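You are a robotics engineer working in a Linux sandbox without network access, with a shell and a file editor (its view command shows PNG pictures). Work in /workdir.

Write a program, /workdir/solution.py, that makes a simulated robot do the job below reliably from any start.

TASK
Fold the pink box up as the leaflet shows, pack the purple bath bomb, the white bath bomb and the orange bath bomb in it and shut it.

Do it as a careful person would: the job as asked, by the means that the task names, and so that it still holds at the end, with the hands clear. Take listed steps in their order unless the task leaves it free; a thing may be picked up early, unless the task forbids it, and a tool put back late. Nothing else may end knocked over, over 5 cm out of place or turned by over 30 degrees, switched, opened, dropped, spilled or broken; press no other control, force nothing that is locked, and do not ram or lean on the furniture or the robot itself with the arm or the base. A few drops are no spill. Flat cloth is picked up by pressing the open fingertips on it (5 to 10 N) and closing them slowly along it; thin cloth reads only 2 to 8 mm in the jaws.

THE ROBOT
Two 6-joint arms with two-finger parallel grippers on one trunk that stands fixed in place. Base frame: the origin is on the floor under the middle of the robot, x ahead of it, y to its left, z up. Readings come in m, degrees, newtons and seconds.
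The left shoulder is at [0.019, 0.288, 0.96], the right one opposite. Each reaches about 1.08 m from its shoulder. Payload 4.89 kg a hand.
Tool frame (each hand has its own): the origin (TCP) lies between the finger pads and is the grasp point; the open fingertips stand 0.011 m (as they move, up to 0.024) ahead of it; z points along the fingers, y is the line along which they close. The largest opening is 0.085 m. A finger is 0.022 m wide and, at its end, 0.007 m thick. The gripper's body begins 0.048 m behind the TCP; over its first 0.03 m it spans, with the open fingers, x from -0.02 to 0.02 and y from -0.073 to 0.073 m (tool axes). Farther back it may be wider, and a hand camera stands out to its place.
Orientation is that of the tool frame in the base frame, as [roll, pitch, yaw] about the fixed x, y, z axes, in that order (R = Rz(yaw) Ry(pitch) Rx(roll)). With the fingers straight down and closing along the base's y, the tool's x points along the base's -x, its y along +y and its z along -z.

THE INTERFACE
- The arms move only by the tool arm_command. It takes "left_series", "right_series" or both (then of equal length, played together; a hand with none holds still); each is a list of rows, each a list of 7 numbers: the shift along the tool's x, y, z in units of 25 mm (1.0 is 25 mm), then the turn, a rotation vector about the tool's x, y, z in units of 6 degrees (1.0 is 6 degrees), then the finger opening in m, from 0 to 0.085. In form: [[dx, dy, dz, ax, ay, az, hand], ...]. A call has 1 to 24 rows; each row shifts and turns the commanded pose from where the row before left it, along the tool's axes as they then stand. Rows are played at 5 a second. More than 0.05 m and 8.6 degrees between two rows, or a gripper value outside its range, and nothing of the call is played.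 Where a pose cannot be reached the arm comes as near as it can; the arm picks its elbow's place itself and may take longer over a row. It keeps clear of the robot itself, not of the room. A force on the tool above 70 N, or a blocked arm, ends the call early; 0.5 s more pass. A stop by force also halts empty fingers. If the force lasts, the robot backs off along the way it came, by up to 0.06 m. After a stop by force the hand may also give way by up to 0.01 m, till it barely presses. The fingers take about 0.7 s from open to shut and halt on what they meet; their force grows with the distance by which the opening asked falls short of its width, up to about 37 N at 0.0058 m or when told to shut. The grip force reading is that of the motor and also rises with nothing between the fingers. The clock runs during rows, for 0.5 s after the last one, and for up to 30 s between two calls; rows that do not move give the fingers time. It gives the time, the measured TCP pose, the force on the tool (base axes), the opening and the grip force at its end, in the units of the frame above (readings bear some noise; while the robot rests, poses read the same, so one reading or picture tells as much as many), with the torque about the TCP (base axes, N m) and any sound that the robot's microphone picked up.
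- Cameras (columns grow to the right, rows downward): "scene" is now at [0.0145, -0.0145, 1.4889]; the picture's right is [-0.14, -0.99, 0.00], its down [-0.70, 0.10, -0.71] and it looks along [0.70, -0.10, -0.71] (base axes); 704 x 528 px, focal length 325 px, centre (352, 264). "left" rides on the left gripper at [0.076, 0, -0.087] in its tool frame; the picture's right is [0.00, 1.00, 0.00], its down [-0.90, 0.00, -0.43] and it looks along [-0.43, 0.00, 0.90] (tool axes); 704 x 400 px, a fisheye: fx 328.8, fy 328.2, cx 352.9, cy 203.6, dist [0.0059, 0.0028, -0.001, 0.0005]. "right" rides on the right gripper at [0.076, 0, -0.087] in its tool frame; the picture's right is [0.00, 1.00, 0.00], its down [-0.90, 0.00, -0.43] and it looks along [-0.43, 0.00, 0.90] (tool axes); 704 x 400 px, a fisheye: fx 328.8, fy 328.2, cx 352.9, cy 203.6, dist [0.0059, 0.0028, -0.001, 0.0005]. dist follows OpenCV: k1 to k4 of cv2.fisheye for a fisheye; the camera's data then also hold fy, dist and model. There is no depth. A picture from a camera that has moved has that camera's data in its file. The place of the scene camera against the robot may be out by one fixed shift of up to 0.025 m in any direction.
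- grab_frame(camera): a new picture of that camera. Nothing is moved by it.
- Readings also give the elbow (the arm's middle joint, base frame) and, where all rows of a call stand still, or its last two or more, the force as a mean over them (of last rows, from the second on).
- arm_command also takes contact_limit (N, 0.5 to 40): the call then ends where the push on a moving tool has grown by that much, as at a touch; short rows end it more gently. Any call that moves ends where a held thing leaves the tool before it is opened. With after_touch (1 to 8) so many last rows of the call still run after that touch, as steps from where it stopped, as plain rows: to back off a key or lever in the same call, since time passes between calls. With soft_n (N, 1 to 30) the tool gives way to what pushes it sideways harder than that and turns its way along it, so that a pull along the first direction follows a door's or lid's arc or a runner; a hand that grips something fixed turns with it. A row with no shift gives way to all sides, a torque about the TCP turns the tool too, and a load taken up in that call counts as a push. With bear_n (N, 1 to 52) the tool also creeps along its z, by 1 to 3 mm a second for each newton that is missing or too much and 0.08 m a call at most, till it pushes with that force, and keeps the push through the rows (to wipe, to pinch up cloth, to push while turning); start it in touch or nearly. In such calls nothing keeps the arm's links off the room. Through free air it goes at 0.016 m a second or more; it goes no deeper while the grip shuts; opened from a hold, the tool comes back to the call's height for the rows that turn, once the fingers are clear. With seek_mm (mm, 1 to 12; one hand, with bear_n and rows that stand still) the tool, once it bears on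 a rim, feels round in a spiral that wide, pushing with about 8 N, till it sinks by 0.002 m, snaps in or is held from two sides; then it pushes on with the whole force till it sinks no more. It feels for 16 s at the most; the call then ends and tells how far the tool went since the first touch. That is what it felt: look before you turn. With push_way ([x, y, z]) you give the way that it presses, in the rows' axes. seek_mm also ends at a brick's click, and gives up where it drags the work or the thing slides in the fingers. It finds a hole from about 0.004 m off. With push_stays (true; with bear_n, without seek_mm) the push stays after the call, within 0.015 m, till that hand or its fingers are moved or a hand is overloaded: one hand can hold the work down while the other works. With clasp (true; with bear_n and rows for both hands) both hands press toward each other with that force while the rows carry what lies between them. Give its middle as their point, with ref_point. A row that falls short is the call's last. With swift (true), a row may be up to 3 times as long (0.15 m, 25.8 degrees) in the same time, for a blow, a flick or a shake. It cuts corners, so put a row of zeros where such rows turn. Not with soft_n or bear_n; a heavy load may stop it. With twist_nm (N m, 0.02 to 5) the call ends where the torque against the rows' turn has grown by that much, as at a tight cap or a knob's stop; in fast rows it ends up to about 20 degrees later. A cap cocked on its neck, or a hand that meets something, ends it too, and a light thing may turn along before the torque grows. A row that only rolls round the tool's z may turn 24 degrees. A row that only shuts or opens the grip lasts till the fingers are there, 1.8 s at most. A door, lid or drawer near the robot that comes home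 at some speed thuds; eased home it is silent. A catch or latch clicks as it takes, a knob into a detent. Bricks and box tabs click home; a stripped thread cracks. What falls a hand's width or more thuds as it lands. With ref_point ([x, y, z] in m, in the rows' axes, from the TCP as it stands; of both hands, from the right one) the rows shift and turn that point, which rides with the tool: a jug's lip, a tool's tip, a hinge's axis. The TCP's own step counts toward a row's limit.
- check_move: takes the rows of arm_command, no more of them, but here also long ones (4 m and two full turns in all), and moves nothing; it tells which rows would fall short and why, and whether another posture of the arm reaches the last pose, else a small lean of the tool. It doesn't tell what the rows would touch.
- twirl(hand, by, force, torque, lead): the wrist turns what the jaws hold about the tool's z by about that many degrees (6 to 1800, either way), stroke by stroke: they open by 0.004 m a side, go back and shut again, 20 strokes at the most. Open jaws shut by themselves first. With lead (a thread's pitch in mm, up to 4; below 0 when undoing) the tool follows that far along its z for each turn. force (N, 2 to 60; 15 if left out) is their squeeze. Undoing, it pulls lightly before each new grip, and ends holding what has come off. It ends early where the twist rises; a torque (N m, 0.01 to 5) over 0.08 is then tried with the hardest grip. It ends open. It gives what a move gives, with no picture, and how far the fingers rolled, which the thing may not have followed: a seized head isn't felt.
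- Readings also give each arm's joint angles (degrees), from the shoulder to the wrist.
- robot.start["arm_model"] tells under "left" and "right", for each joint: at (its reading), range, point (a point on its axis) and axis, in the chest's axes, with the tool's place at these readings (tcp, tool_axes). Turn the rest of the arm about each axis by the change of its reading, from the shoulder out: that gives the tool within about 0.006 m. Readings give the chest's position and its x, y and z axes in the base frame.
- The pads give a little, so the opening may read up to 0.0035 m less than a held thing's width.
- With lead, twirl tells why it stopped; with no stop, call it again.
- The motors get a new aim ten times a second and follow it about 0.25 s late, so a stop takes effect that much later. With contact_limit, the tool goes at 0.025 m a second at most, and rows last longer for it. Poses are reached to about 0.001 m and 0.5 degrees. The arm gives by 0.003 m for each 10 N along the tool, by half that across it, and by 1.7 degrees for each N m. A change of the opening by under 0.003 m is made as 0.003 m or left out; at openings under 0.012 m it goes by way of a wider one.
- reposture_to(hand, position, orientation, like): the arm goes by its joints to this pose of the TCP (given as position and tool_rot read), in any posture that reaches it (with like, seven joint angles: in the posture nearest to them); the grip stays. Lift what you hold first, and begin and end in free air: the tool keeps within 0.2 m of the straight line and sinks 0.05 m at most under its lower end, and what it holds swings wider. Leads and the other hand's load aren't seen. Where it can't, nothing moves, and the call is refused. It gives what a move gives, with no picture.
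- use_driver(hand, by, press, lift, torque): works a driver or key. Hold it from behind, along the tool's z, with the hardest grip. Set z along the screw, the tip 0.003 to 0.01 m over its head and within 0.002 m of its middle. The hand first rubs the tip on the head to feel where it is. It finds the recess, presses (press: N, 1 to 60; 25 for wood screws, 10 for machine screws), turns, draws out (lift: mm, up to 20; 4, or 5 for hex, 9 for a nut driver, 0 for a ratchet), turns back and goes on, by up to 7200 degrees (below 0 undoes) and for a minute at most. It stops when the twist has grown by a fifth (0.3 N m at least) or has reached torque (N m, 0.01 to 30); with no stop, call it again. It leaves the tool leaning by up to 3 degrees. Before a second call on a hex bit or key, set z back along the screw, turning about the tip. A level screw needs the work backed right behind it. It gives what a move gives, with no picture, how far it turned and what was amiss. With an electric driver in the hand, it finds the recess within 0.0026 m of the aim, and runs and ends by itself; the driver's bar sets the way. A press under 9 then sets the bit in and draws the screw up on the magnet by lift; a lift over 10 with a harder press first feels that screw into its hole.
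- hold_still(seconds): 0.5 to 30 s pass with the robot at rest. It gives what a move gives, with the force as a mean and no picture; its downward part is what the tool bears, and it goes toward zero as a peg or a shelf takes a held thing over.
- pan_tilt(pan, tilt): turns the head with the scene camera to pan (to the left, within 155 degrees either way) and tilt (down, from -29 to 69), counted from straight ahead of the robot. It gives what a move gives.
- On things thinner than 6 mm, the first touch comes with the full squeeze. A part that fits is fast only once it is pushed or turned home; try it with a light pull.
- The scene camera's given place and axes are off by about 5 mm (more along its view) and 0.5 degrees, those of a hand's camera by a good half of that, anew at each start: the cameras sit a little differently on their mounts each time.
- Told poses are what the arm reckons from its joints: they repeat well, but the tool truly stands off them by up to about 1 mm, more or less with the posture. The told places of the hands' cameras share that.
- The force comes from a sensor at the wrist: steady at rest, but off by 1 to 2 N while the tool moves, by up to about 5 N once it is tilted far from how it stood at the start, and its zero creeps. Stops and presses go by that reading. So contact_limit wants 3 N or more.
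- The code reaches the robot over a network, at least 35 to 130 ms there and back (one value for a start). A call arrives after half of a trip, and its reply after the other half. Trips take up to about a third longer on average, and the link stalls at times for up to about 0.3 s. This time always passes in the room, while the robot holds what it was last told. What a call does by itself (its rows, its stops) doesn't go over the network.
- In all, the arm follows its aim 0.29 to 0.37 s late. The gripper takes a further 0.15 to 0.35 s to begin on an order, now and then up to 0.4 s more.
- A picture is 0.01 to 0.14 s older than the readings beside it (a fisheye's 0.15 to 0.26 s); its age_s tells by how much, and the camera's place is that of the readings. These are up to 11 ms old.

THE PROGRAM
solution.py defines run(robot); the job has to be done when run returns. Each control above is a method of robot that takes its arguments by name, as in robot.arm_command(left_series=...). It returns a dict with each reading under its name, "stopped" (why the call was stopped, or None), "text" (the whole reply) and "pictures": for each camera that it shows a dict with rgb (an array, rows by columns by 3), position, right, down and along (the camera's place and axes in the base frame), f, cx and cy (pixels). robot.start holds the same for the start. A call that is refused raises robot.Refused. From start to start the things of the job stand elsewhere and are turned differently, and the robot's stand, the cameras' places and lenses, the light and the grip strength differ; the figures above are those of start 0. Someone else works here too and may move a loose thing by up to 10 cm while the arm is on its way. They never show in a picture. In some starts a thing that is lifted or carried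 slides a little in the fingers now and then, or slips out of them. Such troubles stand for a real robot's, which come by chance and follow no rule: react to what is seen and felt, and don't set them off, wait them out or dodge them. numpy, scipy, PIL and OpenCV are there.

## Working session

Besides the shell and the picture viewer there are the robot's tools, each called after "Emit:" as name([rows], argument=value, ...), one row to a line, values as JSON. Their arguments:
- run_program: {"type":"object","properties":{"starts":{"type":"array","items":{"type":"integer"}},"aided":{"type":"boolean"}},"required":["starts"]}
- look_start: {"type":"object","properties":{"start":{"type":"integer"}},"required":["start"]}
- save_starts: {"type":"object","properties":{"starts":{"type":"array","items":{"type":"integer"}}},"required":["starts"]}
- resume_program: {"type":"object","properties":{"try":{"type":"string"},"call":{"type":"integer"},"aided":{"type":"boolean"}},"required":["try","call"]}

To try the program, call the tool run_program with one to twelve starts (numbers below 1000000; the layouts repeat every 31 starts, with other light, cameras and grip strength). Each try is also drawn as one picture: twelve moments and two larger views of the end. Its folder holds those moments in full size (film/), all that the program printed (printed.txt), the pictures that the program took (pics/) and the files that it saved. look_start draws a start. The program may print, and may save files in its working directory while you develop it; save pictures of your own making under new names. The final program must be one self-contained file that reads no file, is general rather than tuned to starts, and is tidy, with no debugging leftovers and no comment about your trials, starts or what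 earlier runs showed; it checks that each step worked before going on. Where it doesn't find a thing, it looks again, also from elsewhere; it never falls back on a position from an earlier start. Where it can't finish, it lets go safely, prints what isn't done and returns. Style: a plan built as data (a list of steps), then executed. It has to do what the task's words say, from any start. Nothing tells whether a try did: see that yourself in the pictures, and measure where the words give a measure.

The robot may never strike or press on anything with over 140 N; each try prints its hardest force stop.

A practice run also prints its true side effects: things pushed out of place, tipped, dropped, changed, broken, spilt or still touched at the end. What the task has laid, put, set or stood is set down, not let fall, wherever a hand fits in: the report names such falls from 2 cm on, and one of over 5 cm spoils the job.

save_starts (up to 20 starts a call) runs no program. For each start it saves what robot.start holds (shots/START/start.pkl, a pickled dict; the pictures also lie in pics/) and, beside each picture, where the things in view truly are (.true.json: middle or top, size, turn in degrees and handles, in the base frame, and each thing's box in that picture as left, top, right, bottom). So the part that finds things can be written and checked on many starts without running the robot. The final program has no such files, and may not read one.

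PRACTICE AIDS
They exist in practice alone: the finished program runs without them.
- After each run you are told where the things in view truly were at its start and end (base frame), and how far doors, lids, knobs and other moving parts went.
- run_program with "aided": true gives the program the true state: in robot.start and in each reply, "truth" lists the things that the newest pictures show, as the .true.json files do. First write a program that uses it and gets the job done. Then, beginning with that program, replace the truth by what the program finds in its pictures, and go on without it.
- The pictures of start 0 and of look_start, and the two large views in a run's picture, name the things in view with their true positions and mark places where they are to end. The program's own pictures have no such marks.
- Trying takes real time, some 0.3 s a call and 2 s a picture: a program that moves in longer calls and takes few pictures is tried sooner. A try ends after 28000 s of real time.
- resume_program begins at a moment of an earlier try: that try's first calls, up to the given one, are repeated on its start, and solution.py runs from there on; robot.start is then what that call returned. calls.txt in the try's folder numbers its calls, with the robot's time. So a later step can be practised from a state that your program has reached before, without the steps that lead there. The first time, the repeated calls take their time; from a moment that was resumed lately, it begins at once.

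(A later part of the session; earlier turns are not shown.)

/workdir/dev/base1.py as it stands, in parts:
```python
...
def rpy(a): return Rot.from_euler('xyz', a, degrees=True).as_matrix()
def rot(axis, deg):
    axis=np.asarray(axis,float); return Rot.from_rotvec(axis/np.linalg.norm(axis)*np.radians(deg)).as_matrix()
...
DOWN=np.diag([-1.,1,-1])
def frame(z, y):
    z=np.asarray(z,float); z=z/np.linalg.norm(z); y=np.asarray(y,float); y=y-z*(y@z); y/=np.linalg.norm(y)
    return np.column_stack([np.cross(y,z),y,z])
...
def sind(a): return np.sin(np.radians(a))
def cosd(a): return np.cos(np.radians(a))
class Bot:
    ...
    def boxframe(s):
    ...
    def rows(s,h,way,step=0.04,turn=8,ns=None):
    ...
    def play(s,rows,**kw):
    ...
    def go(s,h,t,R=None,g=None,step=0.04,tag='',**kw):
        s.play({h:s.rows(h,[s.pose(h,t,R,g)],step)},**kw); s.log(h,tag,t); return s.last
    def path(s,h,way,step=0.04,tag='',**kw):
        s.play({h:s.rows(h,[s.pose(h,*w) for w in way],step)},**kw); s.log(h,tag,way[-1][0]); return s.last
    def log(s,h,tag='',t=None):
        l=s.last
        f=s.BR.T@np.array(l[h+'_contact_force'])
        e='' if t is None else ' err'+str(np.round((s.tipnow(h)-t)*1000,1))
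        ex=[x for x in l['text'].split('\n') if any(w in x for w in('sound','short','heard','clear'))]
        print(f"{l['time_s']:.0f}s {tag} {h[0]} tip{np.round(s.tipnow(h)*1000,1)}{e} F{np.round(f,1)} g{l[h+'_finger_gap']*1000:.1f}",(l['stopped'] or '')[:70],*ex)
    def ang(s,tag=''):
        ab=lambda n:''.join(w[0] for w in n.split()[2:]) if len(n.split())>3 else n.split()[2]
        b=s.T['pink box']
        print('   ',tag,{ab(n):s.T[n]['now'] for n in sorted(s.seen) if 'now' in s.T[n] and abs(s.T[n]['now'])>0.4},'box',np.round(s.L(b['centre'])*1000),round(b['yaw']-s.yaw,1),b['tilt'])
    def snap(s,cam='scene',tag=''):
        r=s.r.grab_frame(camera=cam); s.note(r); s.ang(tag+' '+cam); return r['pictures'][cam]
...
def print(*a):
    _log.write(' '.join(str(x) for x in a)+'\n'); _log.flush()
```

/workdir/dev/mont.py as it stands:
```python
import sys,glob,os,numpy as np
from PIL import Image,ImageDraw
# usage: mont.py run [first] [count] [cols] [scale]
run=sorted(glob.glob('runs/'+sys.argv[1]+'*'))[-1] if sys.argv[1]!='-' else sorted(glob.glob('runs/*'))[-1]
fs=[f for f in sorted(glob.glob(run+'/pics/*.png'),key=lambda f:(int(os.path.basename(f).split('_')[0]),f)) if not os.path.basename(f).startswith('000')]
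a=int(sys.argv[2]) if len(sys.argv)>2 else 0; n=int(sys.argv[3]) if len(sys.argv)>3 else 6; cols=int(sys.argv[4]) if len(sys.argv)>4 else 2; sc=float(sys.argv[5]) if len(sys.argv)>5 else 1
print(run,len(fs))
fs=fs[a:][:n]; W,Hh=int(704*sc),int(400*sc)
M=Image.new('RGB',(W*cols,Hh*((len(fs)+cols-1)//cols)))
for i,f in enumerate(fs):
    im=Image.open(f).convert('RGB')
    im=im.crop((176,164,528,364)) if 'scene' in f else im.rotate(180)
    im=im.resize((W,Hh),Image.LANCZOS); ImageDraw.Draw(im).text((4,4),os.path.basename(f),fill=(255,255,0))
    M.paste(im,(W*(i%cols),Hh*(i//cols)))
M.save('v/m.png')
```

Emit:
run_program(starts=[1], aided=true)

```text
start 1: the program ran to its end; ended at 31 s after 24 calls; force stops 0; side effects: kueh box is still touched; picture: runs/006_start1/film.png
truly, at the start (base frame, m): pink box middle [0.752, -0.011, 0.741], turned 1.0 degrees; purple bath bomb middle [0.678, -0.289, 0.75], turned 148.0 degrees; pink box inside top [0.752, -0.009, 0.743], turned 1.0 degrees; white bath bomb middle [0.838, -0.285, 0.751], turned -41.0 degrees; orange bath bomb middle [0.955, -0.172, 0.75], turned 141.0 degrees; pink box left back ear middle [0.643, 0.099, 0.741], turned to 0.0 degrees (shut 90.0, open 0.0); pink box left side middle [0.645, -0.013, 0.741], turned to -0.0 degrees (shut 90.0, open 0.0); pink box left lid wing middle [0.652, 0.21, 0.741], turned to 0.0 degrees (shut 90.0, open 0.0); pink box back wall middle [0.75, 0.101, 0.741], turned to -0.0 degrees (shut 90.0, open 0.0); pink box lid middle [0.749, 0.208, 0.741], turned to 0.0 degrees (shut 90.0, open 0.0); pink box left front ear middle [0.647, -0.125, 0.741], turned to -0.0 degrees (shut 90.0, open 0.0); pink box inner wall middle [0.755, -0.181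, 0.741], turned to -0.0 degrees (shut 90.0, open 0.0); pink box lid flap middle [0.747, 0.311, 0.741], turned to 0.0 degrees (shut 90.0, open 0.0); pink box wall top middle [0.754, -0.152, 0.741], turned to -0.0 degrees (shut 90.0, open 0.0); pink box front wall middle [0.754, -0.123, 0.741], turned to -0.0 degrees (shut 90.0, open 0.0); pink box right back ear middle [0.857, 0.102, 0.741], turned to 0.0 degrees (shut 90.0, open 0.0)
truly, at the end (base frame, m): pink box middle [0.753, -0.011, 0.741], turned 1.0 degrees; purple bath bomb middle [0.678, -0.289, 0.75], turned 148.0 degrees; pink box inside top [0.753, -0.009, 0.743], turned 1.0 degrees; white bath bomb middle [0.838, -0.285, 0.751], turned -41.0 degrees; pink box left side middle [0.646, -0.013, 0.742], turned to 0.7 degrees (shut 90.0, open 0.0); pink box back wall middle [0.751, 0.101, 0.741], turned to 0.1 degrees (shut 90.0, open 0.0); pink box right side middle [0.86, -0.009, 0.741], turned to 0.0 degrees (shut 90.0, open 0.0); pink box front wall middle [0.755, -0.123, 0.741], turned to -0.0 degrees (shut 90.0, open 0.0); pink box left back ear middle [0.644, 0.099, 0.742], turned to 0.0 degrees (shut 90.0, open 0.0); pink box left front ear middle [0.648, -0.125, 0.742], turned to -0.0 degrees (shut 90.0, open 0.0); pink box right back ear middle [0.858, 0.102, 0.742], turned to 0.1 degrees (shut 90.0, open 0.0); pink box wall top middle [0.755, -0.152, 0.742], turned to -0.0 degrees (shut 90.0, open 0.0); pink box right front ear middle [0.862, -0.122, 0.742], turned to -0.0 degrees (shut 90.0, open 0.0); pink box inner wall middle [0.756, -0.181, 0.742], turned to -0.0 degrees (shut 90.0, open 0.0); pink box lid middle [0.75, 0.208, 0.742], turned to -0.1 degrees (shut 90.0, open 0.0); pink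 box left lid wing middle [0.653, 0.21, 0.741], turned to 0.0 degrees (shut 90.0, open 0.0)
truly, parts that move: pink box left back ear turns from 90 (shut) to 0 (open) degrees: 0 at the start, 0 to 0.1 on the way, 0 at the end; pink box left side turns from 90 (shut) to 0 (open) degrees: -0 at the start, -0 to 4.5 on the way, 0.7 at the end; pink box left lid wing turns from 90 (shut) to 0 (open) degrees: 0 at the start, 0 to 0 on the way, 0 at the end; pink box back wall turns from 90 (shut) to 0 (open) degrees: -0 at the start, -0 to 0.1 on the way, 0.1 at the end; pink box lid turns from 90 (shut) to 0 (open) degrees: 0 at the start, -0.1 to 0 on the way, -0.1 at the end; pink box left front ear turns from 90 (shut) to 0 (open) degrees: -0 at the start, -0 to -0 on the way, -0 at the end; pink box inner wall turns from 90 (shut) to 0 (open) degrees: -0 at the start, -0 to -0 on the way, -0 at the end; pink box lid flap turns from 90 (shut) to 0 (open) degrees: 0 at the start, 0 to 0 on the way, 0 at the end
```

```bash
cd /workdir; cat $(ls -d runs/* | tail -1)/log.txt
```

```text
[ 0.7521 -0.0109  0.74  ] 0.766828577707897
2s  l tip[-0.4  1.  79.8] err[-0.4  1.  -0.2] F[-0.1 -1.7  1.6] g0.0 
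4s  l tip[0.2 0.2 8.5] err[0.2 0.2 0.5] F[-0.2 -1.7  1.4] g0.0 
5s hold l tip[-0.   0.   3.7] F[-7.1 -0.4 23.6] g0.0 
head pan, tilt: [-5.9, 46.8]
9s  r tip[-149.9   -0.1  100.7] err[ 0.1 -0.1  0.7] F[-0.4 -0.5 -0.1] g0.0 
12s  r tip[-150.2    0.3   11.7] err[-0.2  0.3 -0.3] F[-0.1  0.   0.5] g0.0 
13s  r tip[-150.2    0.6    1.3] err[-0.2  0.6  0.1] F[ 0.2 -0.6  0.7] g0.0 
     right {} box [-0. -0.  1.] 0.2 0
14s edge r tip[-145.3   -0.1    1. ] err[-0.3 -0.1 -0.2] F[-0.6 -0.3 -0.1] g0.0 
15s edge r tip[-144.3    0.2    1. ] err[-0.3  0.2 -0.2] F[-0.2 -0.3  0.3] g0.0 
16s edge r tip[-142.8    0.5    1.2] err[ 0.2  0.5 -0. ] F[-1.4 -0.7  0.5] g0.0 
17s edge r tip[-142.8    0.4    1. ] err[-0.8  0.4 -0.2] F[-2.7 -0.7  1.2] g0.0 
18s edge r tip[-142.7    0.4    1. ] err[-1.7  0.4 -0.2] F[-5.8 -0.8  2.3] g0.0 
18s  l tip[ 0.6 -0.   3.8] F[-5.4 -1.3 24.9] g0.0 
     {} box [ 1. -0.  1.] 0.2 0
19s 3 r tip[-142.3    0.3    2.7] err[-1.4  0.3 -1.2] F[-4.7 -0.  -1.2] g0.0 
     {'ls': 1.8} box [ 1. -0.  1.] 0.2 0
20s 6 r tip[-142.1    0.3    5.1] err[-1.4  0.3 -1.5] F[-5.1  0.1 -1.4] g0.0 
     {'ls': 4.5} box [ 1. -0.  1.] 0.2 0
22s 10 r tip[-140.7    0.2   10.3] err[-0.5  0.2  0.2] F[-0.2 -0.2  0. ] g0.0 
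     {'ls': 0.7} box [ 1. -0.  1.] 0.2 0
24s 15 r tip[-140.2    0.    14.9] err[-0.9  0.   0.5] F[-0.2  0.   0.1] g0.0 
     {'ls': 0.7} box [ 1. -0.  1.] 0.2 0
25s 20 r tip[-138.5   -0.3   18.5] err[-0.6 -0.3 -0.2] F[-0.4 -0.7 -0.4] g0.0 
     {'ls': 0.7} box [ 1. -0.  1.] 0.2 0
26s 30 r tip[-134.9   -0.2   26.9] err[-0.7 -0.2  0.2] F[-0.8 -1.   0.1] g0.0 
     {'ls': 0.7} box [ 1. -0.  1.] 0.2 0
28s 40 r tip[-129.5    0.1   34.1] err[-0.4  0.1  0.1] F[-0.1  0.1  0. ] g0.0 
     {'ls': 0.7} box [ 1. -0.  1.] 0.2 0
29s 50 r tip[-123.3    0.3   40.8] err[-0.5  0.3  0.5] F[-0.4 -0.5 -0.3] g0.0 
     {'ls': 0.7} box [ 1. -0.  1.] 0.2 0
     right {'ls': 0.7} box [ 1. -0.  1.] 0.2 0
     left {'ls': 0.7} box [ 1. -0.  1.] 0.2 0
31s  r tip[-160.8   -0.1   40.5] err[-0.8 -0.1  0.5] F[ 0.   0.  -0.2] g0.0 
     right {'ls': 0.7} box [ 1. -0.  1.] 0.2 0
```

```bash
cd /workdir; cat dev/base1.py > solution.py; cat >> solution.py <<'E'
def run(robot):
    b=Bot(robot); b.boxframe(); print(b.Bc,b.yaw)
    RL=rot(X,-35)@DOWN; RR=rot(X,15)@DOWN
    b.go('left',[0.03,0.0,0.08],RL,0.0)
    b.go('left',[0.03,0.0,0.008])
    b.play({'left':[[0,0,0,0,0,0,0]]*4},bear_n=30,push_stays=True,push_way=[float(v) for v in b.R['left'].T@-Z]); b.log('left','hold')
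    b.go('right',[-0.15,-0.0,0.10],DOWN,0.0)
    b.go('right',[-0.15,-0.0,0.012])
    z=0.0005
    b.go('right',[-0.15,-0.0,z],step=0.004)
    b.snap('right')
    pre=0.005
    def pt(a,r,o=0): return [-0.0815-r*cosd(a)-0.011,0,0.0005+r*sind(a)]
    r=0.0512-pre
    b.go('right',pt(0,r),step=0.003,tag='edge'); b.log('left'); b.ang()
    def arc(a0,a1,r): b.path('right',[(pt(a,r),) for a in np.arange(a0+3,a1+1,3)],tag=f'arc{a1}'); b.ang()
    arc(0,15,r); arc(15,30,r); arc(30,45,r)
    b.snap('right')
    b.go('right',pt(45,0.065),step=0.005,tag='off'); b.ang()
    robot.hold_still(seconds=5); b.snap('right')
    a0=b.T['pink box left side']['now']
    b.go('right',[-0.16,0,0.04]); b.go('right',[-0.16,0,0.003]);
    b.path('right',[([-0.135,0,0.003],),([-0.125,0,0.012],),([-0.11,0,0.025],)],step=0.004,tag='push'); b.ang()
    b.go('right',[-0.15,0,0.025],step=0.01); b.ang()
    for x in [-0.10,-0.094,-0.085,-0.075,-0.065,-0.055]:
        b.go('right',[x,0,0.035 if x<-0.07 else 0.033],step=0.005,tag='push'); b.ang()
        b.go('right',[-0.15,0,0.025],step=0.01); b.ang()
    robot.hold_still(seconds=10); b.snap('right')
    robot.hold_still(seconds=30); b.snap('right')
E
```

```text
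(no output)
```

Emit:
run_program(starts=[1], aided=true)

```text
start 1: the program ran to its end; ended at 113 s after 35 calls; force stops 0; side effects: kueh box is still touched; picture: runs/007_start1/film.png
truly, at the start (base frame, m): pink box middle [0.752, -0.011, 0.741], turned 1.0 degrees; purple bath bomb middle [0.678, -0.289, 0.75], turned 148.0 degrees; pink box inside top [0.752, -0.009, 0.743], turned 1.0 degrees; white bath bomb middle [0.838, -0.285, 0.751], turned -41.0 degrees; orange bath bomb middle [0.955, -0.172, 0.75], turned 141.0 degrees; pink box left back ear middle [0.643, 0.099, 0.741], turned to 0.0 degrees (shut 90.0, open 0.0); pink box left side middle [0.645, -0.013, 0.741], turned to -0.0 degrees (shut 90.0, open 0.0); pink box left lid wing middle [0.652, 0.21, 0.741], turned to 0.0 degrees (shut 90.0, open 0.0); pink box back wall middle [0.75, 0.101, 0.741], turned to -0.0 degrees (shut 90.0, open 0.0); pink box lid middle [0.749, 0.208, 0.741], turned to 0.0 degrees (shut 90.0, open 0.0); pink box left front ear middle [0.647, -0.125, 0.741], turned to -0.0 degrees (shut 90.0, open 0.0); pink box inner wall middle [0.755, -0.181, 0.741], turned to -0.0 degrees (shut 90.0, open 0.0); pink box lid flap middle [0.747, 0.311, 0.741], turned to 0.0 degrees (shut 90.0, open 0.0); pink box wall top middle [0.754, -0.152, 0.741], turned to -0.0 degrees (shut 90.0, open 0.0); pink box front wall middle [0.754, -0.123, 0.741], turned to -0.0 degrees (shut 90.0, open 0.0); pink box right back ear middle [0.857, 0.102, 0.741], turned to 0.0 degrees (shut 90.0, open 0.0)
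truly, at the end (base frame, m): pink box middle [0.758, -0.011, 0.741], turned 1.0 degrees; purple bath bomb middle [0.678, -0.289, 0.75], turned 148.0 degrees; pink box inside top [0.758, -0.009, 0.743], turned 1.0 degrees; white bath bomb middle [0.838, -0.285, 0.751], turned -41.0 degrees; orange bath bomb middle [0.955, -0.172, 0.75], turned 141.0 degrees; pink box left side middle [0.651, -0.013, 0.742], turned to 1.0 degrees (shut 90.0, open 0.0); pink box right side middle [0.865, -0.008, 0.742], turned to 0.3 degrees (shut 90.0, open 0.0); pink box back wall middle [0.755, 0.102, 0.741], turned to 0.1 degrees (shut 90.0, open 0.0); pink box right back ear middle [0.862, 0.103, 0.742], turned to 0.3 degrees (shut 90.0, open 0.0); pink box left back ear middle [0.648, 0.099, 0.742], turned to 0.0 degrees (shut 90.0, open 0.0); pink box left front ear middle [0.653, -0.125, 0.742], turned to 0.2 degrees (shut 90.0, open 0.0); pink box front wall middle [0.76, -0.123, 0.742], turned to 0.3 degrees (shut 90.0, open 0.0); pink box right front ear middle [0.867, -0.121, 0.742], turned to 0.2 degrees (shut 90.0, open 0.0); pink box wall top middle [0.761, -0.152, 0.742], turned to -0.0 degrees (shut 90.0, open 0.0); pink box inner wall middle [0.761, -0.18, 0.742], turned to -0.0 degrees (shut 90.0, open 0.0); pink box lid middle [0.753, 0.209, 0.742], turned to -0.1 degrees (shut 90.0, open 0.0)
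truly, parts that move: pink box left back ear turns from 90 (shut) to 0 (open) degrees: 0 at the start, 0 to 0.1 on the way, 0 at the end; pink box left side turns from 90 (shut) to 0 (open) degrees: -0 at the start, -0 to 10.8 on the way, 1 at the end; pink box left lid wing turns from 90 (shut) to 0 (open) degrees: 0 at the start, 0 to 0 on the way, 0 at the end; pink box back wall turns from 90 (shut) to 0 (open) degrees: -0 at the start, -0 to 0.1 on the way, 0.1 at the end; pink box lid turns from 90 (shut) to 0 (open) degrees: 0 at the start, -0.1 to 0 on the way, -0.1 at the end; pink box left front ear turns from 90 (shut) to 0 (open) degrees: -0 at the start, -0 to 0.2 on the way, 0.2 at the end; pink box inner wall turns from 90 (shut) to 0 (open) degrees: -0 at the start, -0 to -0 on the way, -0 at the end; pink box lid flap turns from 90 (shut) to 0 (open) degrees: 0 at the start, 0 to 0 on the way, 0 at the end
```

```bash
cd /workdir; cat $(ls -d runs/* | tail -1)/log.txt
```

```text
[ 0.7521 -0.0109  0.74  ] 0.766828577707897
3s  l tip[29.1 -0.1 79.6] err[-0.9 -0.1 -0.4] F[ 0.1 -2.3  2.1] g0.0 
4s  l tip[30.3 -0.1  8.5] err[ 0.3 -0.1  0.5] F[-0.6 -2.6  1.8] g0.0 
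5s hold l tip[30.4 -0.3  3.8] F[-9.3 -0.8 27.4] g0.0 
9s  r tip[-150.     0.1  100.2] err[0.  0.1 0.2] F[-0.2 -1.   0.2] g0.0 
11s  r tip[-150.     0.1   12.4] err[0.  0.1 0.4] F[-0.1 -0.6  0.1] g0.0 
12s  r tip[-149.7   -0.1    0.7] err[ 0.3 -0.1  0.2] F[-1.2 -0.5  2.1] g0.0 
     right {} box [ 1. -0.  1.] 0.2 0
14s edge r tip[-142.1   -0.     0.7] err[-3.4 -0.   0.2] F[-9.7 -0.4  3.2] g0.0 
14s  l tip[31.2 -0.3  3.9] F[-3.4 -2.8 28. ] g0.0 
     {} box [ 1. -0.  1.] 0.2 0
16s arc15 r tip[-140.1   -0.1   10.4] err[-3.  -0.1 -2.1] F[-7.8 -1.2 -1.8] g0.0 
     {'ls': 10.8} box [ 2. -0.  1.] 0.2 0
18s arc30 r tip[-132.4   -0.2   23.9] err[ 0.1 -0.2  0.3] F[-0.  -0.8 -0.5] g0.0 
     {} box [ 2. -0.  1.] 0.2 0
19s arc45 r tip[-124.7   -0.3   33.3] err[ 0.5 -0.3  0.1] F[-0.2 -0.4 -0.5] g0.0 
     {} box [ 2. -0.  1.] 0.2 0
     right {} box [ 2. -0.  1.] 0.2 0
21s off r tip[-138.4   -0.    46.2] err[ 0.1 -0.  -0.3] F[-0.2  0.1  0.1] g0.0 
     {} box [ 2. -0.  1.] 0.2 0
     right {} box [ 2. -0.  1.] 0.2 0
28s  r tip[-159.9   -0.2   40. ] err[ 0.1 -0.2 -0. ] F[ 0.1 -0.1 -0.3] g0.0 
29s  r tip[-160.     0.1    3.2] err[0.  0.1 0.2] F[-0.5 -0.7  0. ] g0.0 
33s push r tip[-109.2   -0.3   24.8] err[ 0.8 -0.3 -0.2] F[-0.2 -0.1 -0.3] g0.0 
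     {'ls': 1.0} box [ 7. -0.  1.] 0.2 0
35s  r tip[-149.7   -0.1   24.8] err[ 0.3 -0.1 -0.2] F[-0.1 -1.3  0. ] g0.0 
     {'ls': 1.0} box [ 7. -0.  1.] 0.2 0
38s push r tip[-99.7   0.1  34.8] err[ 0.3  0.1 -0.2] F[-0.6 -0.1  0. ] g0.0 
     {'ls': 1.0} box [ 7. -0.  1.] 0.2 0
40s  r tip[-149.9    0.1   24.8] err[ 0.1  0.1 -0.2] F[ 0.1 -0.4  0.2] g0.0 
     {'ls': 1.0} box [ 7. -0.  1.] 0.2 0
43s push r tip[-93.9  -0.2  34.6] err[ 0.1 -0.2 -0.4] F[-0.8 -0.3  0.4] g0.0 
     {'ls': 1.0} box [ 7. -0.  1.] 0.2 0
45s  r tip[-149.3    0.4   24.3] err[ 0.7  0.4 -0.7] F[-0.  -0.5  0.1] g0.0 
     {'ls': 1.0} box [ 6. -0.  1.] 0.2 0
48s push r tip[-84.9  -0.2  34. ] err[ 0.1 -0.2 -1. ] F[-0.7 -0.5  0.2] g0.0 
     {'ls': 1.0} box [ 6. -0.  1.] 0.2 0
51s  r tip[-149.5   -0.3   24. ] err[ 0.5 -0.3 -1. ] F[-0.9 -0.1 -0.2] g0.0 
     {'ls': 1.0} box [ 6. -0.  1.] 0.2 0
55s push r tip[-74.7  -0.6  33.7] err[ 0.3 -0.6 -1.3] F[-0.6 -1.  -0.1] g0.0 
     {'ls': 1.0} box [ 6. -0.  1.] 0.2 0
57s  r tip[-149.9   -0.2   23.3] err[ 0.1 -0.2 -1.7] F[-0.5 -0.1  0.1] g0.0 
     {'ls': 1.0} box [ 6. -0.  1.] 0.2 0
62s push r tip[-65.7  -0.2  30.7] err[-0.7 -0.2 -2.3] F[-0.3 -0.3  0.1] g0.0 
     {'ls': 1.0} box [ 6. -0.  1.] 0.2 0
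64s  r tip[-150.2    0.2   22.1] err[-0.2  0.2 -2.9] F[-0.  -0.6  0.1] g0.0 
     {'ls': 1.0} box [ 6. -0.  1.] 0.2 0
69s push r tip[-54.    0.1  30.5] err[ 1.   0.1 -2.5] F[-0.8 -0.6 -0.1] g0.0 
     {'ls': 1.0} box [ 6. -0.  1.] 0.2 0
72s  r tip[-148.8   -0.2   22.8] err[ 1.2 -0.2 -2.2] F[-0.1 -0.4 -0.4] g0.0 
     {'ls': 1.0} box [ 6. -0.  1.] 0.2 0
     right {'ls': 1.0} box [ 6. -0.  1.] 0.2 0
     right {'ls': 1.0} box [ 6. -0.  1.] 0.2 0
```

```bash
cd /workdir; python3 - <<'E'
s=open('dev/base1.py').read()
s=s.replace("""ex=[x for x in l['text'].split('\\n') if any(w in x for w in('sound','short','heard','clear'))]""","""ex=[x[:200] for x in l['text'].split('\\n') if not x.startswith(('time_s','left_','right_','chest','head pan','left joints','right joints','stopped'))]
        if t is not None:
            da=np.degrees(np.linalg.norm(Rot.from_matrix(s.R[h].T@rpy(l[h+'_tool_rot'])).as_rotvec()))
            if da>0.8: ex.append(f'dR{da:.1f}')""")
open('dev/base1.py','w').write(s)
E
cat dev/base1.py > solution.py; cat >> solution.py <<'E'
def run(robot):
    b=Bot(robot); b.boxframe(); print(b.Bc,b.yaw)
    RL=rot(X,-45)@DOWN
    b.go('left',[0.03,0.0,0.08],RL,0.0)
    b.go('left',[0.03,0.0,0.012])
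    b.play({'left':[[0,0,0,0,0,0,0]]*4},bear_n=45,push_stays=True,push_way=[float(v) for v in b.R['left'].T@-Z]); b.log('left','hold')
    b.go('right',[-0.15,-0.0,0.10],DOWN,0.0)
    def trial(name,R,g,corner,pre,amax,z0=0.0007):
        print('--',name)
        # corner: contact corner in tool frame relative to tip centre
        off=R@np.array(corner)
        def pt(a,r): return np.array([-0.0815-r*cosd(a),0,z0+r*sind(a)])-off
        b.go('right',pt(0,0.06)+[0,0,0.04],R,g)
        b.snap('right'); b.boxframe()
        b.go('right',pt(0,0.056)+[0,0,0.004])
        b.go('right',pt(0,0.056),step=0.002)
        r=0.0512-pre
        b.go('right',pt(0,r),step=0.003,tag='edge'); b.ang()
        b.path('right',[(pt(a,r),) for a in np.arange(3,amax+1,3)],tag=f'arc{amax}'); b.ang()
        b.snap('right')
        b.go('right',pt(amax,0.07),step=0.005,tag='off'); b.ang()
    trial('xface',DOWN,0.0,[-0.011,0,0],0.005,24)
    trial('yface',rot(Z,90)@DOWN,0.0,[0,-0.007,0],0.005,24)
    trial('pad',rot(Y,-3)@rot(Z,90)@DOWN,0.085,[0,0.0425,0],0.005,24,0.001)
    trial('xface hard',DOWN,0.0,[-0.011,0,0],0.009,36)
E
```

```text
(no output)
```

Emit:
run_program(starts=[1], aided=true)

```text
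start 1: the program ran to its end; ended at 55 s after 36 calls; force stops 0; side effects: kueh box is still touched; picture: runs/008_start1/film.png
truly, at the start (base frame, m): pink box middle [0.752, -0.011, 0.741], turned 1.0 degrees; purple bath bomb middle [0.678, -0.289, 0.75], turned 148.0 degrees; pink box inside top [0.752, -0.009, 0.743], turned 1.0 degrees; white bath bomb middle [0.838, -0.285, 0.751], turned -41.0 degrees; orange bath bomb middle [0.955, -0.172, 0.75], turned 141.0 degrees; pink box left back ear middle [0.643, 0.099, 0.741], turned to 0.0 degrees (shut 90.0, open 0.0); pink box left side middle [0.645, -0.013, 0.741], turned to -0.0 degrees (shut 90.0, open 0.0); pink box left lid wing middle [0.652, 0.21, 0.741], turned to 0.0 degrees (shut 90.0, open 0.0); pink box back wall middle [0.75, 0.101, 0.741], turned to -0.0 degrees (shut 90.0, open 0.0); pink box lid middle [0.749, 0.208, 0.741], turned to 0.0 degrees (shut 90.0, open 0.0); pink box left front ear middle [0.647, -0.125, 0.741], turned to -0.0 degrees (shut 90.0, open 0.0); pink box inner wall middle [0.755, -0.181, 0.741], turned to -0.0 degrees (shut 90.0, open 0.0); pink box lid flap middle [0.747, 0.311, 0.741], turned to 0.0 degrees (shut 90.0, open 0.0); pink box wall top middle [0.754, -0.152, 0.741], turned to -0.0 degrees (shut 90.0, open 0.0); pink box front wall middle [0.754, -0.123, 0.741], turned to -0.0 degrees (shut 90.0, open 0.0); pink box right back ear middle [0.857, 0.102, 0.741], turned to 0.0 degrees (shut 90.0, open 0.0)
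truly, at the end (base frame, m): pink box middle [0.756, -0.011, 0.741], turned 1.0 degrees; purple bath bomb middle [0.678, -0.289, 0.75], turned 148.0 degrees; pink box inside top [0.756, -0.009, 0.743], turned 1.0 degrees; white bath bomb middle [0.838, -0.285, 0.751], turned -41.0 degrees; pink box left side middle [0.65, -0.012, 0.746], turned to 10.6 degrees (shut 90.0, open 0.0); pink box right side middle [0.864, -0.009, 0.741], turned to 0.1 degrees (shut 90.0, open 0.0); pink box back wall middle [0.755, 0.101, 0.741], turned to 0.2 degrees (shut 90.0, open 0.0); pink box right back ear middle [0.862, 0.102, 0.742], turned to 0.1 degrees (shut 90.0, open 0.0); pink box left front ear middle [0.651, -0.125, 0.746], turned to -0.0 degrees (shut 90.0, open 0.0); pink box front wall middle [0.758, -0.123, 0.742], turned to 0.0 degrees (shut 90.0, open 0.0); pink box left back ear middle [0.648, 0.099, 0.746], turned to 0.1 degrees (shut 90.0, open 0.0); pink box right front ear middle [0.865, -0.122, 0.742], turned to 0.0 degrees (shut 90.0, open 0.0); pink box wall top middle [0.758, -0.152, 0.742], turned to -0.0 degrees (shut 90.0, open 0.0); pink box inner wall middle [0.759, -0.18, 0.742], turned to -0.0 degrees (shut 90.0, open 0.0); pink box lid middle [0.753, 0.208, 0.742], turned to -0.1 degrees (shut 90.0, open 0.0); pink box right lid wing middle [0.85, 0.213, 0.742], turned to 0.0 degrees (shut 90.0, open 0.0)
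truly, parts that move: pink box left back ear turns from 90 (shut) to 0 (open) degrees: 0 at the start, 0 to 0.1 on the way, 0.1 at the end; pink box left side turns from 90 (shut) to 0 (open) degrees: -0 at the start, -0 to 31.7 on the way, 10.6 at the end; pink box left lid wing turns from 90 (shut) to 0 (open) degrees: 0 at the start, 0 to 0 on the way, 0 at the end; pink box back wall turns from 90 (shut) to 0 (open) degrees: -0 at the start, -0 to 0.2 on the way, 0.2 at the end; pink box lid turns from 90 (shut) to 0 (open) degrees: 0 at the start, -0.1 to 0 on the way, -0.1 at the end; pink box left front ear turns from 90 (shut) to 0 (open) degrees: -0 at the start, -0 to -0 on the way, -0 at the end; pink box inner wall turns from 90 (shut) to 0 (open) degrees: -0 at the start, -0 to -0 on the way, -0 at the end; pink box lid flap turns from 90 (shut) to 0 (open) degrees: 0 at the start, 0 to 0 on the way, 0 at the end
```

```bash
cd /workdir; cat $(ls -d runs/* | tail -1)/log.txt
```

```text
[ 0.7521 -0.0109  0.74  ] 0.766828577707897
3s  l tip[29.1  0.9 79.9] err[-0.9  0.9 -0.1] F[ 0.1 -3.5  2.4] g0.0 
4s  l tip[30.2  0.6 11.8] err[ 0.2  0.6 -0.2] F[-0.1 -3.4  2. ] g0.0 
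5s hold l tip[30.1  0.2  5.8] F[-10.4  -1.   36.5] g0.0 
9s  r tip[-150.3   -0.2  100.2] err[-0.3 -0.2  0.2] F[-0.2 -1.1  0. ] g0.0 
-- xface
11s  r tip[-152.3   -0.2   41. ] err[ 0.2 -0.2  0.3] F[-0.3 -0.7  0.5] g0.0 
     right {} box [-0. -0.  1.] 0.2 0
12s  r tip[-148.7   -0.2    4.7] err[-0.2 -0.2 -0. ] F[-0.1 -0.6  0.5] g0.0 
14s  r tip[-149.1   -0.4    0.8] err[-0.6 -0.4  0.1] F[-0.2 -0.6 -0.1] g0.0 
16s edge r tip[-142.8   -0.4    0.7] err[-4.1 -0.4 -0. ] F[-10.   -2.3   3. ] g0.0 
     {} box [ 1. -0.  1.] 0.1 0
18s arc24 r tip[-135.1   -0.1   19.1] err[-0.4 -0.1 -0.4] F[-0.8  0.2  0.7] g0.0 
     {} box [ 1. -0.  1.] 0.1 0
     right {} box [ 1. -0.  1.] 0.1 0
20s off r tip[-156.6   -0.3   28.5] err[-0.1 -0.3 -0.7] F[-0.4 -0.2 -0.3] g0.0 
     {} box [ 1. -0.  1.] 0.1 0
-- yface
23s  r tip[-149.2   -0.4   40.8] err[-0.7 -0.4  0.1] F[-0.8 -0.8 -0.3] g0.0 
     right {} box [ 2. -0.  1.] 0.1 0
24s  r tip[-145.2   -0.     4.9] err[-0.7 -0.   0.2] F[-0.6 -0.6  0.5] g0.0 
26s  r tip[-144.7   -0.2    1.5] err[-0.2 -0.2  0.8] F[-0.3 -0.4  0.3] g0.0 
27s edge r tip[-137.5    0.1    0.8] err[-2.8  0.1  0.1] F[-7.6 -0.1  2.6] g0.0 
     {} box [ 0. -0.  1.] 0.1 0
30s arc24 r tip[-131.3   -0.4   19.7] err[-0.6 -0.4  0.2] F[-0.1 -0.1 -0.3] g0.0 
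     {} box [ 0. -0.  1.] 0.1 0
     right {} box [ 0. -0.  1.] 0.1 0
32s off r tip[-152.8    0.1   29.6] err[-0.4  0.1  0.4] F[-0.1 -0.3  0. ] g0.0 
     {} box [ 0. -0.  1.] 0.1 0
-- pad
33s  r tip[-99.2   0.2  42.9] err[-0.2  0.2 -0.3] F[-0.1 -0.5  0.4] g85.2 
     right {} box [ 0. -0.  1.] 0.1 0
34s  r tip[-95.2  -0.1   7.5] err[-0.1 -0.1  0.3] F[ 0.2 -0.2  0. ] g85.2 
36s  r tip[-96.   -0.1   3.9] err[-0.9 -0.1  0.7] F[-0.2 -0.5  0. ] g85.2 
37s edge r tip[-89.1  -0.2   3.5] err[-3.8 -0.2  0.2] F[-9.1 -2.2  0.2] g85.6 
     {} box [ 0. -0.  1.] 0.2 0
40s arc24 r tip[-81.9  -0.4  22.7] err[-0.6 -0.4  0.7] F[-0.3 -0.2 -0.3] g85.2 
     {'ls': 2.1} box [ 0. -0.  1.] 0.2 0
     right {'ls': 2.1} box [ 0. -0.  1.] 0.2 0
42s off r tip[-103.3   -0.3   31.9] err[-0.3 -0.3  0.2] F[ 0.3 -0.6  0.2] g85.2 
     {'ls': 2.1} box [ 0. -0.  1.] 0.2 0
-- xface hard
45s  r tip[-152.7    0.2   41.5] err[-0.2  0.2  0.8] F[ 0.4 -0.8 -0.1] g0.0 
     right {'ls': 2.1} box [ 0. -0.  1.] 0.2 0
46s  r tip[-149.1   -0.5    5.2] err[-0.6 -0.5  0.5] F[-0.9 -0.4 -0.3] g0.0 
47s  r tip[-148.5   -0.4    1.6] err[ 0.  -0.4  0.9] F[-0.4 -0.4  0. ] g0.0 
49s edge r tip[-141.8   -0.3    0.8] err[-7.1 -0.3  0.1] F[-18.   -2.    3.7] g0.0  dR1.1
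     {'ls': 1.6} box [ 1. -0.  1.] 0.3 0
52s arc36 r tip[-133.7   -0.2   26.3] err[-7.  -0.2  0.8] F[-19.8  -1.4   6. ] g0.0  dR1.2
     {'ls': 31.6} box [ 2. -0.  1.] 0.3 0
     right {'ls': 31.7} box [ 2. -0.  1.] 0.3 0
54s off r tip[-149.2   -0.3   42.2] err[-0.  -0.3  0.3] F[-0.2 -0.4 -0.4] g0.0 
     {'ls': 10.6} box [ 2. -0.  1.] 0.3 0
```

```bash
cd /workdir; cat dev/base1.py > solution.py; cat >> solution.py <<'E'
def run(robot):
    b=Bot(robot); b.boxframe(); print(b.Bc,b.yaw)
    RL=rot(X,-45)@DOWN
    b.go('left',[0.05,0.0,0.08],RL,0.0)
    b.go('left',[0.05,0.0,0.012])
    b.play({'left':[[0,0,0,0,0,0,0]]*4},bear_n=45,push_stays=True,push_way=[float(v) for v in b.R['left'].T@-Z]); b.log('left','hold')
    b.go('right',[-0.15,-0.0,0.10],DOWN,0.0)
    z0=0.0007; off=np.array([0.011,0,0])
    def pt(a,r): return np.array([-0.0815-r*cosd(a),0,z0+r*sind(a)])-off
    b.go('right',pt(0,0.056)+[0,0,0.004])
    b.snap('right')
    b.go('right',pt(0,0.056),step=0.002)
    r=0.0512-0.009
    b.go('right',pt(0,r),step=0.003,tag='edge'); b.ang()
    b.path('right',[(pt(a,r),) for a in np.arange(3,61,3)],tag=f'arc'); b.ang()
    b.go('right',pt(60,0.07),step=0.005,tag='off'); b.ang()
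    RR=rot(X,25)@DOWN
    b.go('right',[-0.16,0,0.05],RR);b.go('right',[-0.15,0,0.015]); b.go('right',[-0.125,0,0.022],step=0.005)
    for x in [-0.105,-0.093,-0.093,-0.085,-0.075,-0.065,-0.055,-0.05]:
        b.go('right',[x,0,0.037 if x<-0.07 else 0.033],step=0.005,tag='push'); b.ang()
        if x==-0.093: b.last=robot.hold_still(seconds=15); b.log('right','held')
        b.go('right',[-0.125,0,0.033],step=0.01); b.ang()
    robot.hold_still(seconds=10); b.snap('right')
    robot.hold_still(seconds=30); b.snap('left')
E
```

```text
(no output)
```

Emit:
run_program(starts=[1], aided=true)

```text
start 1: the program ran to its end; ended at 138 s after 35 calls; force stops 0; side effects: kueh box is still touched; picture: runs/009_start1/film.png
truly, at the start (base frame, m): pink box middle [0.752, -0.011, 0.741], turned 1.0 degrees; purple bath bomb middle [0.678, -0.289, 0.75], turned 148.0 degrees; pink box inside top [0.752, -0.009, 0.743], turned 1.0 degrees; white bath bomb middle [0.838, -0.285, 0.751], turned -41.0 degrees; orange bath bomb middle [0.955, -0.172, 0.75], turned 141.0 degrees; pink box left back ear middle [0.643, 0.099, 0.741], turned to 0.0 degrees (shut 90.0, open 0.0); pink box left side middle [0.645, -0.013, 0.741], turned to -0.0 degrees (shut 90.0, open 0.0); pink box left lid wing middle [0.652, 0.21, 0.741], turned to 0.0 degrees (shut 90.0, open 0.0); pink box back wall middle [0.75, 0.101, 0.741], turned to -0.0 degrees (shut 90.0, open 0.0); pink box lid middle [0.749, 0.208, 0.741], turned to 0.0 degrees (shut 90.0, open 0.0); pink box left front ear middle [0.647, -0.125, 0.741], turned to -0.0 degrees (shut 90.0, open 0.0); pink box inner wall middle [0.755, -0.181, 0.741], turned to -0.0 degrees (shut 90.0, open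 0.0); pink box lid flap middle [0.747, 0.311, 0.741], turned to 0.0 degrees (shut 90.0, open 0.0); pink box wall top middle [0.754, -0.152, 0.741], turned to -0.0 degrees (shut 90.0, open 0.0); pink box front wall middle [0.754, -0.123, 0.741], turned to -0.0 degrees (shut 90.0, open 0.0); pink box right back ear middle [0.857, 0.102, 0.741], turned to 0.0 degrees (shut 90.0, open 0.0)
truly, at the end (base frame, m): pink box middle [0.756, -0.011, 0.741], turned 1.0 degrees; purple bath bomb middle [0.678, -0.289, 0.75], turned 148.0 degrees; pink box inside top [0.756, -0.01, 0.743], turned 1.0 degrees; white bath bomb middle [0.838, -0.285, 0.751], turned -41.0 degrees; orange bath bomb middle [0.955, -0.172, 0.75], turned 141.0 degrees; pink box left side middle [0.669, -0.013, 0.766], turned to 75.8 degrees (shut 90.0, open 0.0); pink box right side middle [0.864, -0.01, 0.742], turned to 0.2 degrees (shut 90.0, open 0.0); pink box back wall middle [0.755, 0.101, 0.741], turned to 0.2 degrees (shut 90.0, open 0.0); pink box right back ear middle [0.862, 0.102, 0.742], turned to 0.2 degrees (shut 90.0, open 0.0); pink box left front ear middle [0.67, -0.125, 0.766], turned to -0.9 degrees (shut 90.0, open 0.0); pink box left back ear middle [0.667, 0.099, 0.766], turned to -0.9 degrees (shut 90.0, open 0.0); pink box front wall middle [0.758, -0.124, 0.742], turned to 0.0 degrees (shut 90.0, open 0.0); pink box right front ear middle [0.865, -0.122, 0.742], turned to 0.0 degrees (shut 90.0, open 0.0); pink box wall top middle [0.758, -0.153, 0.742], turned to -0.0 degrees (shut 90.0, open 0.0); pink box inner wall middle [0.759, -0.181, 0.742], turned to -0.0 degrees (shut 90.0, open 0.0); pink box lid middle [0.753, 0.208, 0.742], turned to -0.2 degrees (shut 90.0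, open 0.0)
truly, parts that move: pink box left back ear turns from 90 (shut) to 0 (open) degrees: 0 at the start, -9.7 to 0.1 on the way, -0.9 at the end; pink box left side turns from 90 (shut) to 0 (open) degrees: -0 at the start, -0 to 139.8 on the way, 75.8 at the end; pink box left lid wing turns from 90 (shut) to 0 (open) degrees: 0 at the start, 0 to 0 on the way, 0 at the end; pink box back wall turns from 90 (shut) to 0 (open) degrees: -0 at the start, -0 to 0.2 on the way, 0.2 at the end; pink box lid turns from 90 (shut) to 0 (open) degrees: 0 at the start, -0.2 to 0 on the way, -0.2 at the end; pink box left front ear turns from 90 (shut) to 0 (open) degrees: -0 at the start, -9.7 to -0 on the way, -0.9 at the end; pink box inner wall turns from 90 (shut) to 0 (open) degrees: -0 at the start, -0 to -0 on the way, -0 at the end; pink box lid flap turns from 90 (shut) to 0 (open) degrees: 0 at the start, 0 to 0 on the way, 0 at the end
```

```bash
cd /workdir; cat $(ls -d runs/* | tail -1)/log.txt; python3 dev/mont.py - 1
```

```text
[ 0.7521 -0.0109  0.74  ] 0.766828577707897
3s  l tip[49.8  0.2 80.2] err[-0.2  0.2  0.2] F[-0.1 -3.4  2.4] g0.0 
4s  l tip[50.   0.5 11.9] err[-0.   0.5 -0.1] F[-0.7 -3.4  1.9] g0.0 
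5s hold l tip[49.9  0.5  5.7] F[-10.9  -1.   35.3] g0.0 
9s  r tip[-149.7    0.1  100.1] err[0.3 0.1 0.1] F[-0.3 -1.   0.3] g0.0 
11s  r tip[-148.4   -0.3    4.9] err[ 0.1 -0.3  0.2] F[-0.4 -0.2  0.4] g0.0 
     right {} box [ 1. -0.  1.] 0.2 0
12s  r tip[-148.     0.1    1.4] err[0.5 0.1 0.7] F[-0.4 -0.8  0.5] g0.0 
14s edge r tip[-140.1    0.     1.3] err[-5.4  0.   0.6] F[-17.   -1.9   4.7] g0.0  dR0.8
     {} box [ 3. -0.  1.] 0.2 0
19s arc r tip[-117.4   -0.1   43.2] err[-3.8 -0.1  5.9] F[-16.2  -3.6  14.9] g0.0 
     {'ls': 55.4} box [ 4. -0.  1.] 0.2 0
22s off r tip[-127.5    0.4   60.8] err[-0.   0.4 -0.6] F[-0.3 -0.4 -0.2] g0.0 
     {'ls': 24.4} box [ 4. -0.  1.] 0.2 0
24s  r tip[-160.3    0.2   49.7] err[-0.3  0.2 -0.3] F[ 0.5 -0.2  0. ] g0.0 
24s  r tip[-149.7    0.1   15.1] err[0.3 0.1 0.1] F[ 0.3 -0.7  0. ] g0.0 
26s  r tip[-132.2   -0.    24.5] err[-7.2 -0.   2.5] F[-21.7  -2.8  10.6] g0.0  dR1.0
28s push r tip[-106.1    0.4   36.3] err[-1.1  0.4 -0.7] F[-3.1 -1.1 -1.9] g0.0 
     {'ls': 70.7} box [ 5. -0.  1.] 0.2 0
30s  r tip[-125.1   -0.1   33. ] err[-0.1 -0.1 -0. ] F[-0.4 -0.5  0. ] g0.0 
     {'ls': 44.7} box [ 4. -0.  1.] 0.2 0
32s push r tip[-94.    0.3  37.3] err[-1.   0.3  0.3] F[-3.6 -0.3  1. ] g0.0 
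     {'ls': 84.7} box [ 4. -0.  1.] 0.2 0
48s held r tip[-93.6   0.3  37.1] F[-3.1 -1.1  1. ] g0.0 
49s  r tip[-124.8   -0.1   33.1] err[ 0.2 -0.1  0.1] F[-0.1 -0.5  0.4] g0.0 
     {'ls': 49.1} box [ 4. -0.  1.] 0.2 0
52s push r tip[-93.3  -0.4  36.7] err[-0.3 -0.4 -0.3] F[-2.3 -1.2  0.2] g0.0 
     {'ls': 85.6} box [ 4. -0.  1.] 0.2 0
67s held r tip[-93.2  -0.5  36.7] F[-2.1 -1.4 -0.4] g0.0 
69s  r tip[-124.3    0.2   33.1] err[0.7 0.2 0.1] F[ 0.3 -0.6 -0.1] g0.0 
     {'ls': 49.4} box [ 4. -0.  1.] 0.2 0
71s push r tip[-86.2   0.2  36.5] err[-1.2  0.2 -0.5] F[-4.2  1.5 -0.6] g0.0 
     {'ls': 95.4} box [ 4. -0.  1.] 0.2 0
73s  r tip[-125.5   -0.5   33.7] err[-0.5 -0.5  0.7] F[ 0.7 -0.3 -0.2] g0.0 
     {'ls': 51.4} box [ 4. -0.  1.] 0.2 0
76s push r tip[-77.5   0.4  36.3] err[-2.5  0.4 -0.7] F[-4.4 -0.2 -0.4] g0.0 
     {'ls': 109.6} box [ 4. -0.  1.] 0.2 0
78s  r tip[-125.3    0.3   33.6] err[-0.3  0.3  0.6] F[ 0.7 -0.5  0.4] g0.0 
     {'ls': 56.1} box [ 4. -0.  1.] 0.2 0
82s push r tip[-66.4   0.3  33.1] err[-1.4  0.3  0.1] F[-3.7 -0.2  0.6] g0.0 
     {'ls': 127.6} box [ 4. -0.  1.] 0.2 0
84s  r tip[-125.6    0.2   33.1] err[-0.6  0.2  0.1] F[ 0.6 -0.5  0.2] g0.0 
     {'ls': 64.3} box [ 4. -0.  1.] 0.2 0
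88s push r tip[-57.1   0.4  33.3] err[-2.1  0.4  0.3] F[-7.1 -0.9  2.1] g0.0 
     {'lbe': -3.9, 'lfe': -3.9, 'ls': 136.9} box [ 4. -0.  1.] 0.2 0
90s  r tip[-125.3    0.3   33.6] err[-0.3  0.3  0.6] F[-0.1 -0.8  0. ] g0.0 
     {'lbe': -1.1, 'lfe': -1.0, 'ls': 71.3} box [ 4. -0.  1.] 0.2 0
94s push r tip[-53.5   0.5  33.5] err[-3.5  0.5  0.5] F[-7.9  0.1  3.6] g0.0 
     {'lbe': -9.7, 'lfe': -9.7, 'ls': 139.8} box [ 5. -0.  1.] 0.2 0
96s  r tip[-125.9    0.3   32.9] err[-0.9  0.3 -0.1] F[ 0.4 -0.4  0.2] g0.0 
     {'lbe': -0.9, 'lfe': -0.9, 'ls': 75.8} box [ 5. -0.  1.] 0.2 0
     right {'lbe': -0.9, 'lfe': -0.9, 'ls': 75.8} box [ 4. -0.  1.] 0.2 0
     left {'lbe': -0.9, 'lfe': -0.9, 'ls': 75.8} box [ 4. -0.  1.] 0.2 0
runs/009_start1 3
```

```bash
cd /workdir; cat dev/base1.py > solution.py; cat >> solution.py <<'E'
def run(robot):
    import json
    b=Bot(robot); b.boxframe(); b.Bc=np.zeros(3); b.BR=np.eye(3)
    cam=np.array([0.62,0.10,1.12]); Rc=frame([0,-1,-0.15],[0,0,-1]); R=Rc@rot(Y,25.5)
    Rc=frame([0,-1,-0.1],[-1,0,0]); R=Rc@rot(Y,25.5)
    if R[2,0]>0: R=frame([0,-1,-0.1],[1,0,0])@rot(Y,25.5)
    R=frame([0,-1,-0.1],[1,0,0])@rot(Y,25.5)
    p=cam-R@np.array([0.076,0,-0.087])
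    b.play({'left':b.rows('left',[(p,R,0.085)])}); b.log('left'); print(R)
    out=[]
    for yaw,g in [(0,0.0),(90,0.0),(90,0.085),(-90,0.0)]:
        b.go('right',[0.62,-0.18,1.0],rot(Z,yaw)@DOWN,g); robot.hold_still(seconds=0.5)
        b.snap('left'); out.append([b.last['right_position'],b.last['right_tool_rot'],g])
    b.snap('scene')
    json.dump(out,open('poses.json','w'))
E
```

```text
(no output)
```

Emit:
run_program(starts=[1], aided=true)

```text
start 1: the program ran to its end; ended at 21 s after 14 calls; force stops 0; side effects: none; picture: runs/010_start1/film.png
truly, at the start (base frame, m): pink box middle [0.752, -0.011, 0.741], turned 1.0 degrees; purple bath bomb middle [0.678, -0.289, 0.75], turned 148.0 degrees; pink box inside top [0.752, -0.009, 0.743], turned 1.0 degrees; white bath bomb middle [0.838, -0.285, 0.751], turned -41.0 degrees; orange bath bomb middle [0.955, -0.172, 0.75], turned 141.0 degrees; pink box left back ear middle [0.643, 0.099, 0.741], turned to 0.0 degrees (shut 90.0, open 0.0); pink box left side middle [0.645, -0.013, 0.741], turned to -0.0 degrees (shut 90.0, open 0.0); pink box left lid wing middle [0.652, 0.21, 0.741], turned to 0.0 degrees (shut 90.0, open 0.0); pink box back wall middle [0.75, 0.101, 0.741], turned to -0.0 degrees (shut 90.0, open 0.0); pink box lid middle [0.749, 0.208, 0.741], turned to 0.0 degrees (shut 90.0, open 0.0); pink box left front ear middle [0.647, -0.125, 0.741], turned to -0.0 degrees (shut 90.0, open 0.0); pink box inner wall middle [0.755, -0.181, 0.741], turned to -0.0 degrees (shut 90.0, open 0.0); pink box lid flap middle [0.747, 0.311, 0.741], turned to 0.0 degrees (shut 90.0, open 0.0); pink box wall top middle [0.754, -0.152, 0.741], turned to -0.0 degrees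 (shut 90.0, open 0.0); pink box front wall middle [0.754, -0.123, 0.741], turned to -0.0 degrees (shut 90.0, open 0.0); pink box right back ear middle [0.857, 0.102, 0.741], turned to 0.0 degrees (shut 90.0, open 0.0)
truly, at the end (base frame, m): pink box middle [0.752, -0.011, 0.741], turned 1.0 degrees; purple bath bomb middle [0.678, -0.289, 0.75], turned 148.0 degrees; pink box inside top [0.752, -0.009, 0.743], turned 1.0 degrees; white bath bomb middle [0.838, -0.285, 0.751], turned -41.0 degrees; orange bath bomb middle [0.955, -0.172, 0.75], turned 141.0 degrees; pink box left front ear middle [0.647, -0.125, 0.741], turned to -0.0 degrees (shut 90.0, open 0.0); pink box inner wall middle [0.755, -0.181, 0.741], turned to -0.0 degrees (shut 90.0, open 0.0); pink box wall top middle [0.754, -0.152, 0.741], turned to -0.0 degrees (shut 90.0, open 0.0); pink box front wall middle [0.754, -0.123, 0.741], turned to -0.0 degrees (shut 90.0, open 0.0); pink box left side middle [0.645, -0.013, 0.741], turned to -0.0 degrees (shut 90.0, open 0.0); pink box right front ear middle [0.861, -0.122, 0.741], turned to -0.0 degrees (shut 90.0, open 0.0); pink box left back ear middle [0.643, 0.099, 0.741], turned to 0.0 degrees (shut 90.0, open 0.0); pink box right side middle [0.859, -0.009, 0.741], turned to -0.0 degrees (shut 90.0, open 0.0); pink box back wall middle [0.75, 0.101, 0.741], turned to -0.0 degrees (shut 90.0, open 0.0)
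truly, parts that move: pink box left back ear turns from 90 (shut) to 0 (open) degrees: 0 at the start, 0 to 0 on the way, 0 at the end; pink box left side turns from 90 (shut) to 0 (open) degrees: -0 at the start, -0 to -0 on the way, -0 at the end; pink box left lid wing turns from 90 (shut) to 0 (open) degrees: 0 at the start, 0 to 0 on the way, 0 at the end; pink box back wall turns from 90 (shut) to 0 (open) degrees: -0 at the start, -0 to -0 on the way, -0 at the end; pink box lid turns from 90 (shut) to 0 (open) degrees: 0 at the start, 0 to 0 on the way, 0 at the end; pink box left front ear turns from 90 (shut) to 0 (open) degrees: -0 at the start, -0 to -0 on the way, -0 at the end; pink box inner wall turns from 90 (shut) to 0 (open) degrees: -0 at the start, -0 to -0 on the way, -0 at the end; pink box lid flap turns from 90 (shut) to 0 (open) degrees: 0 at the start, 0 to 0 on the way, 0 at the end
```

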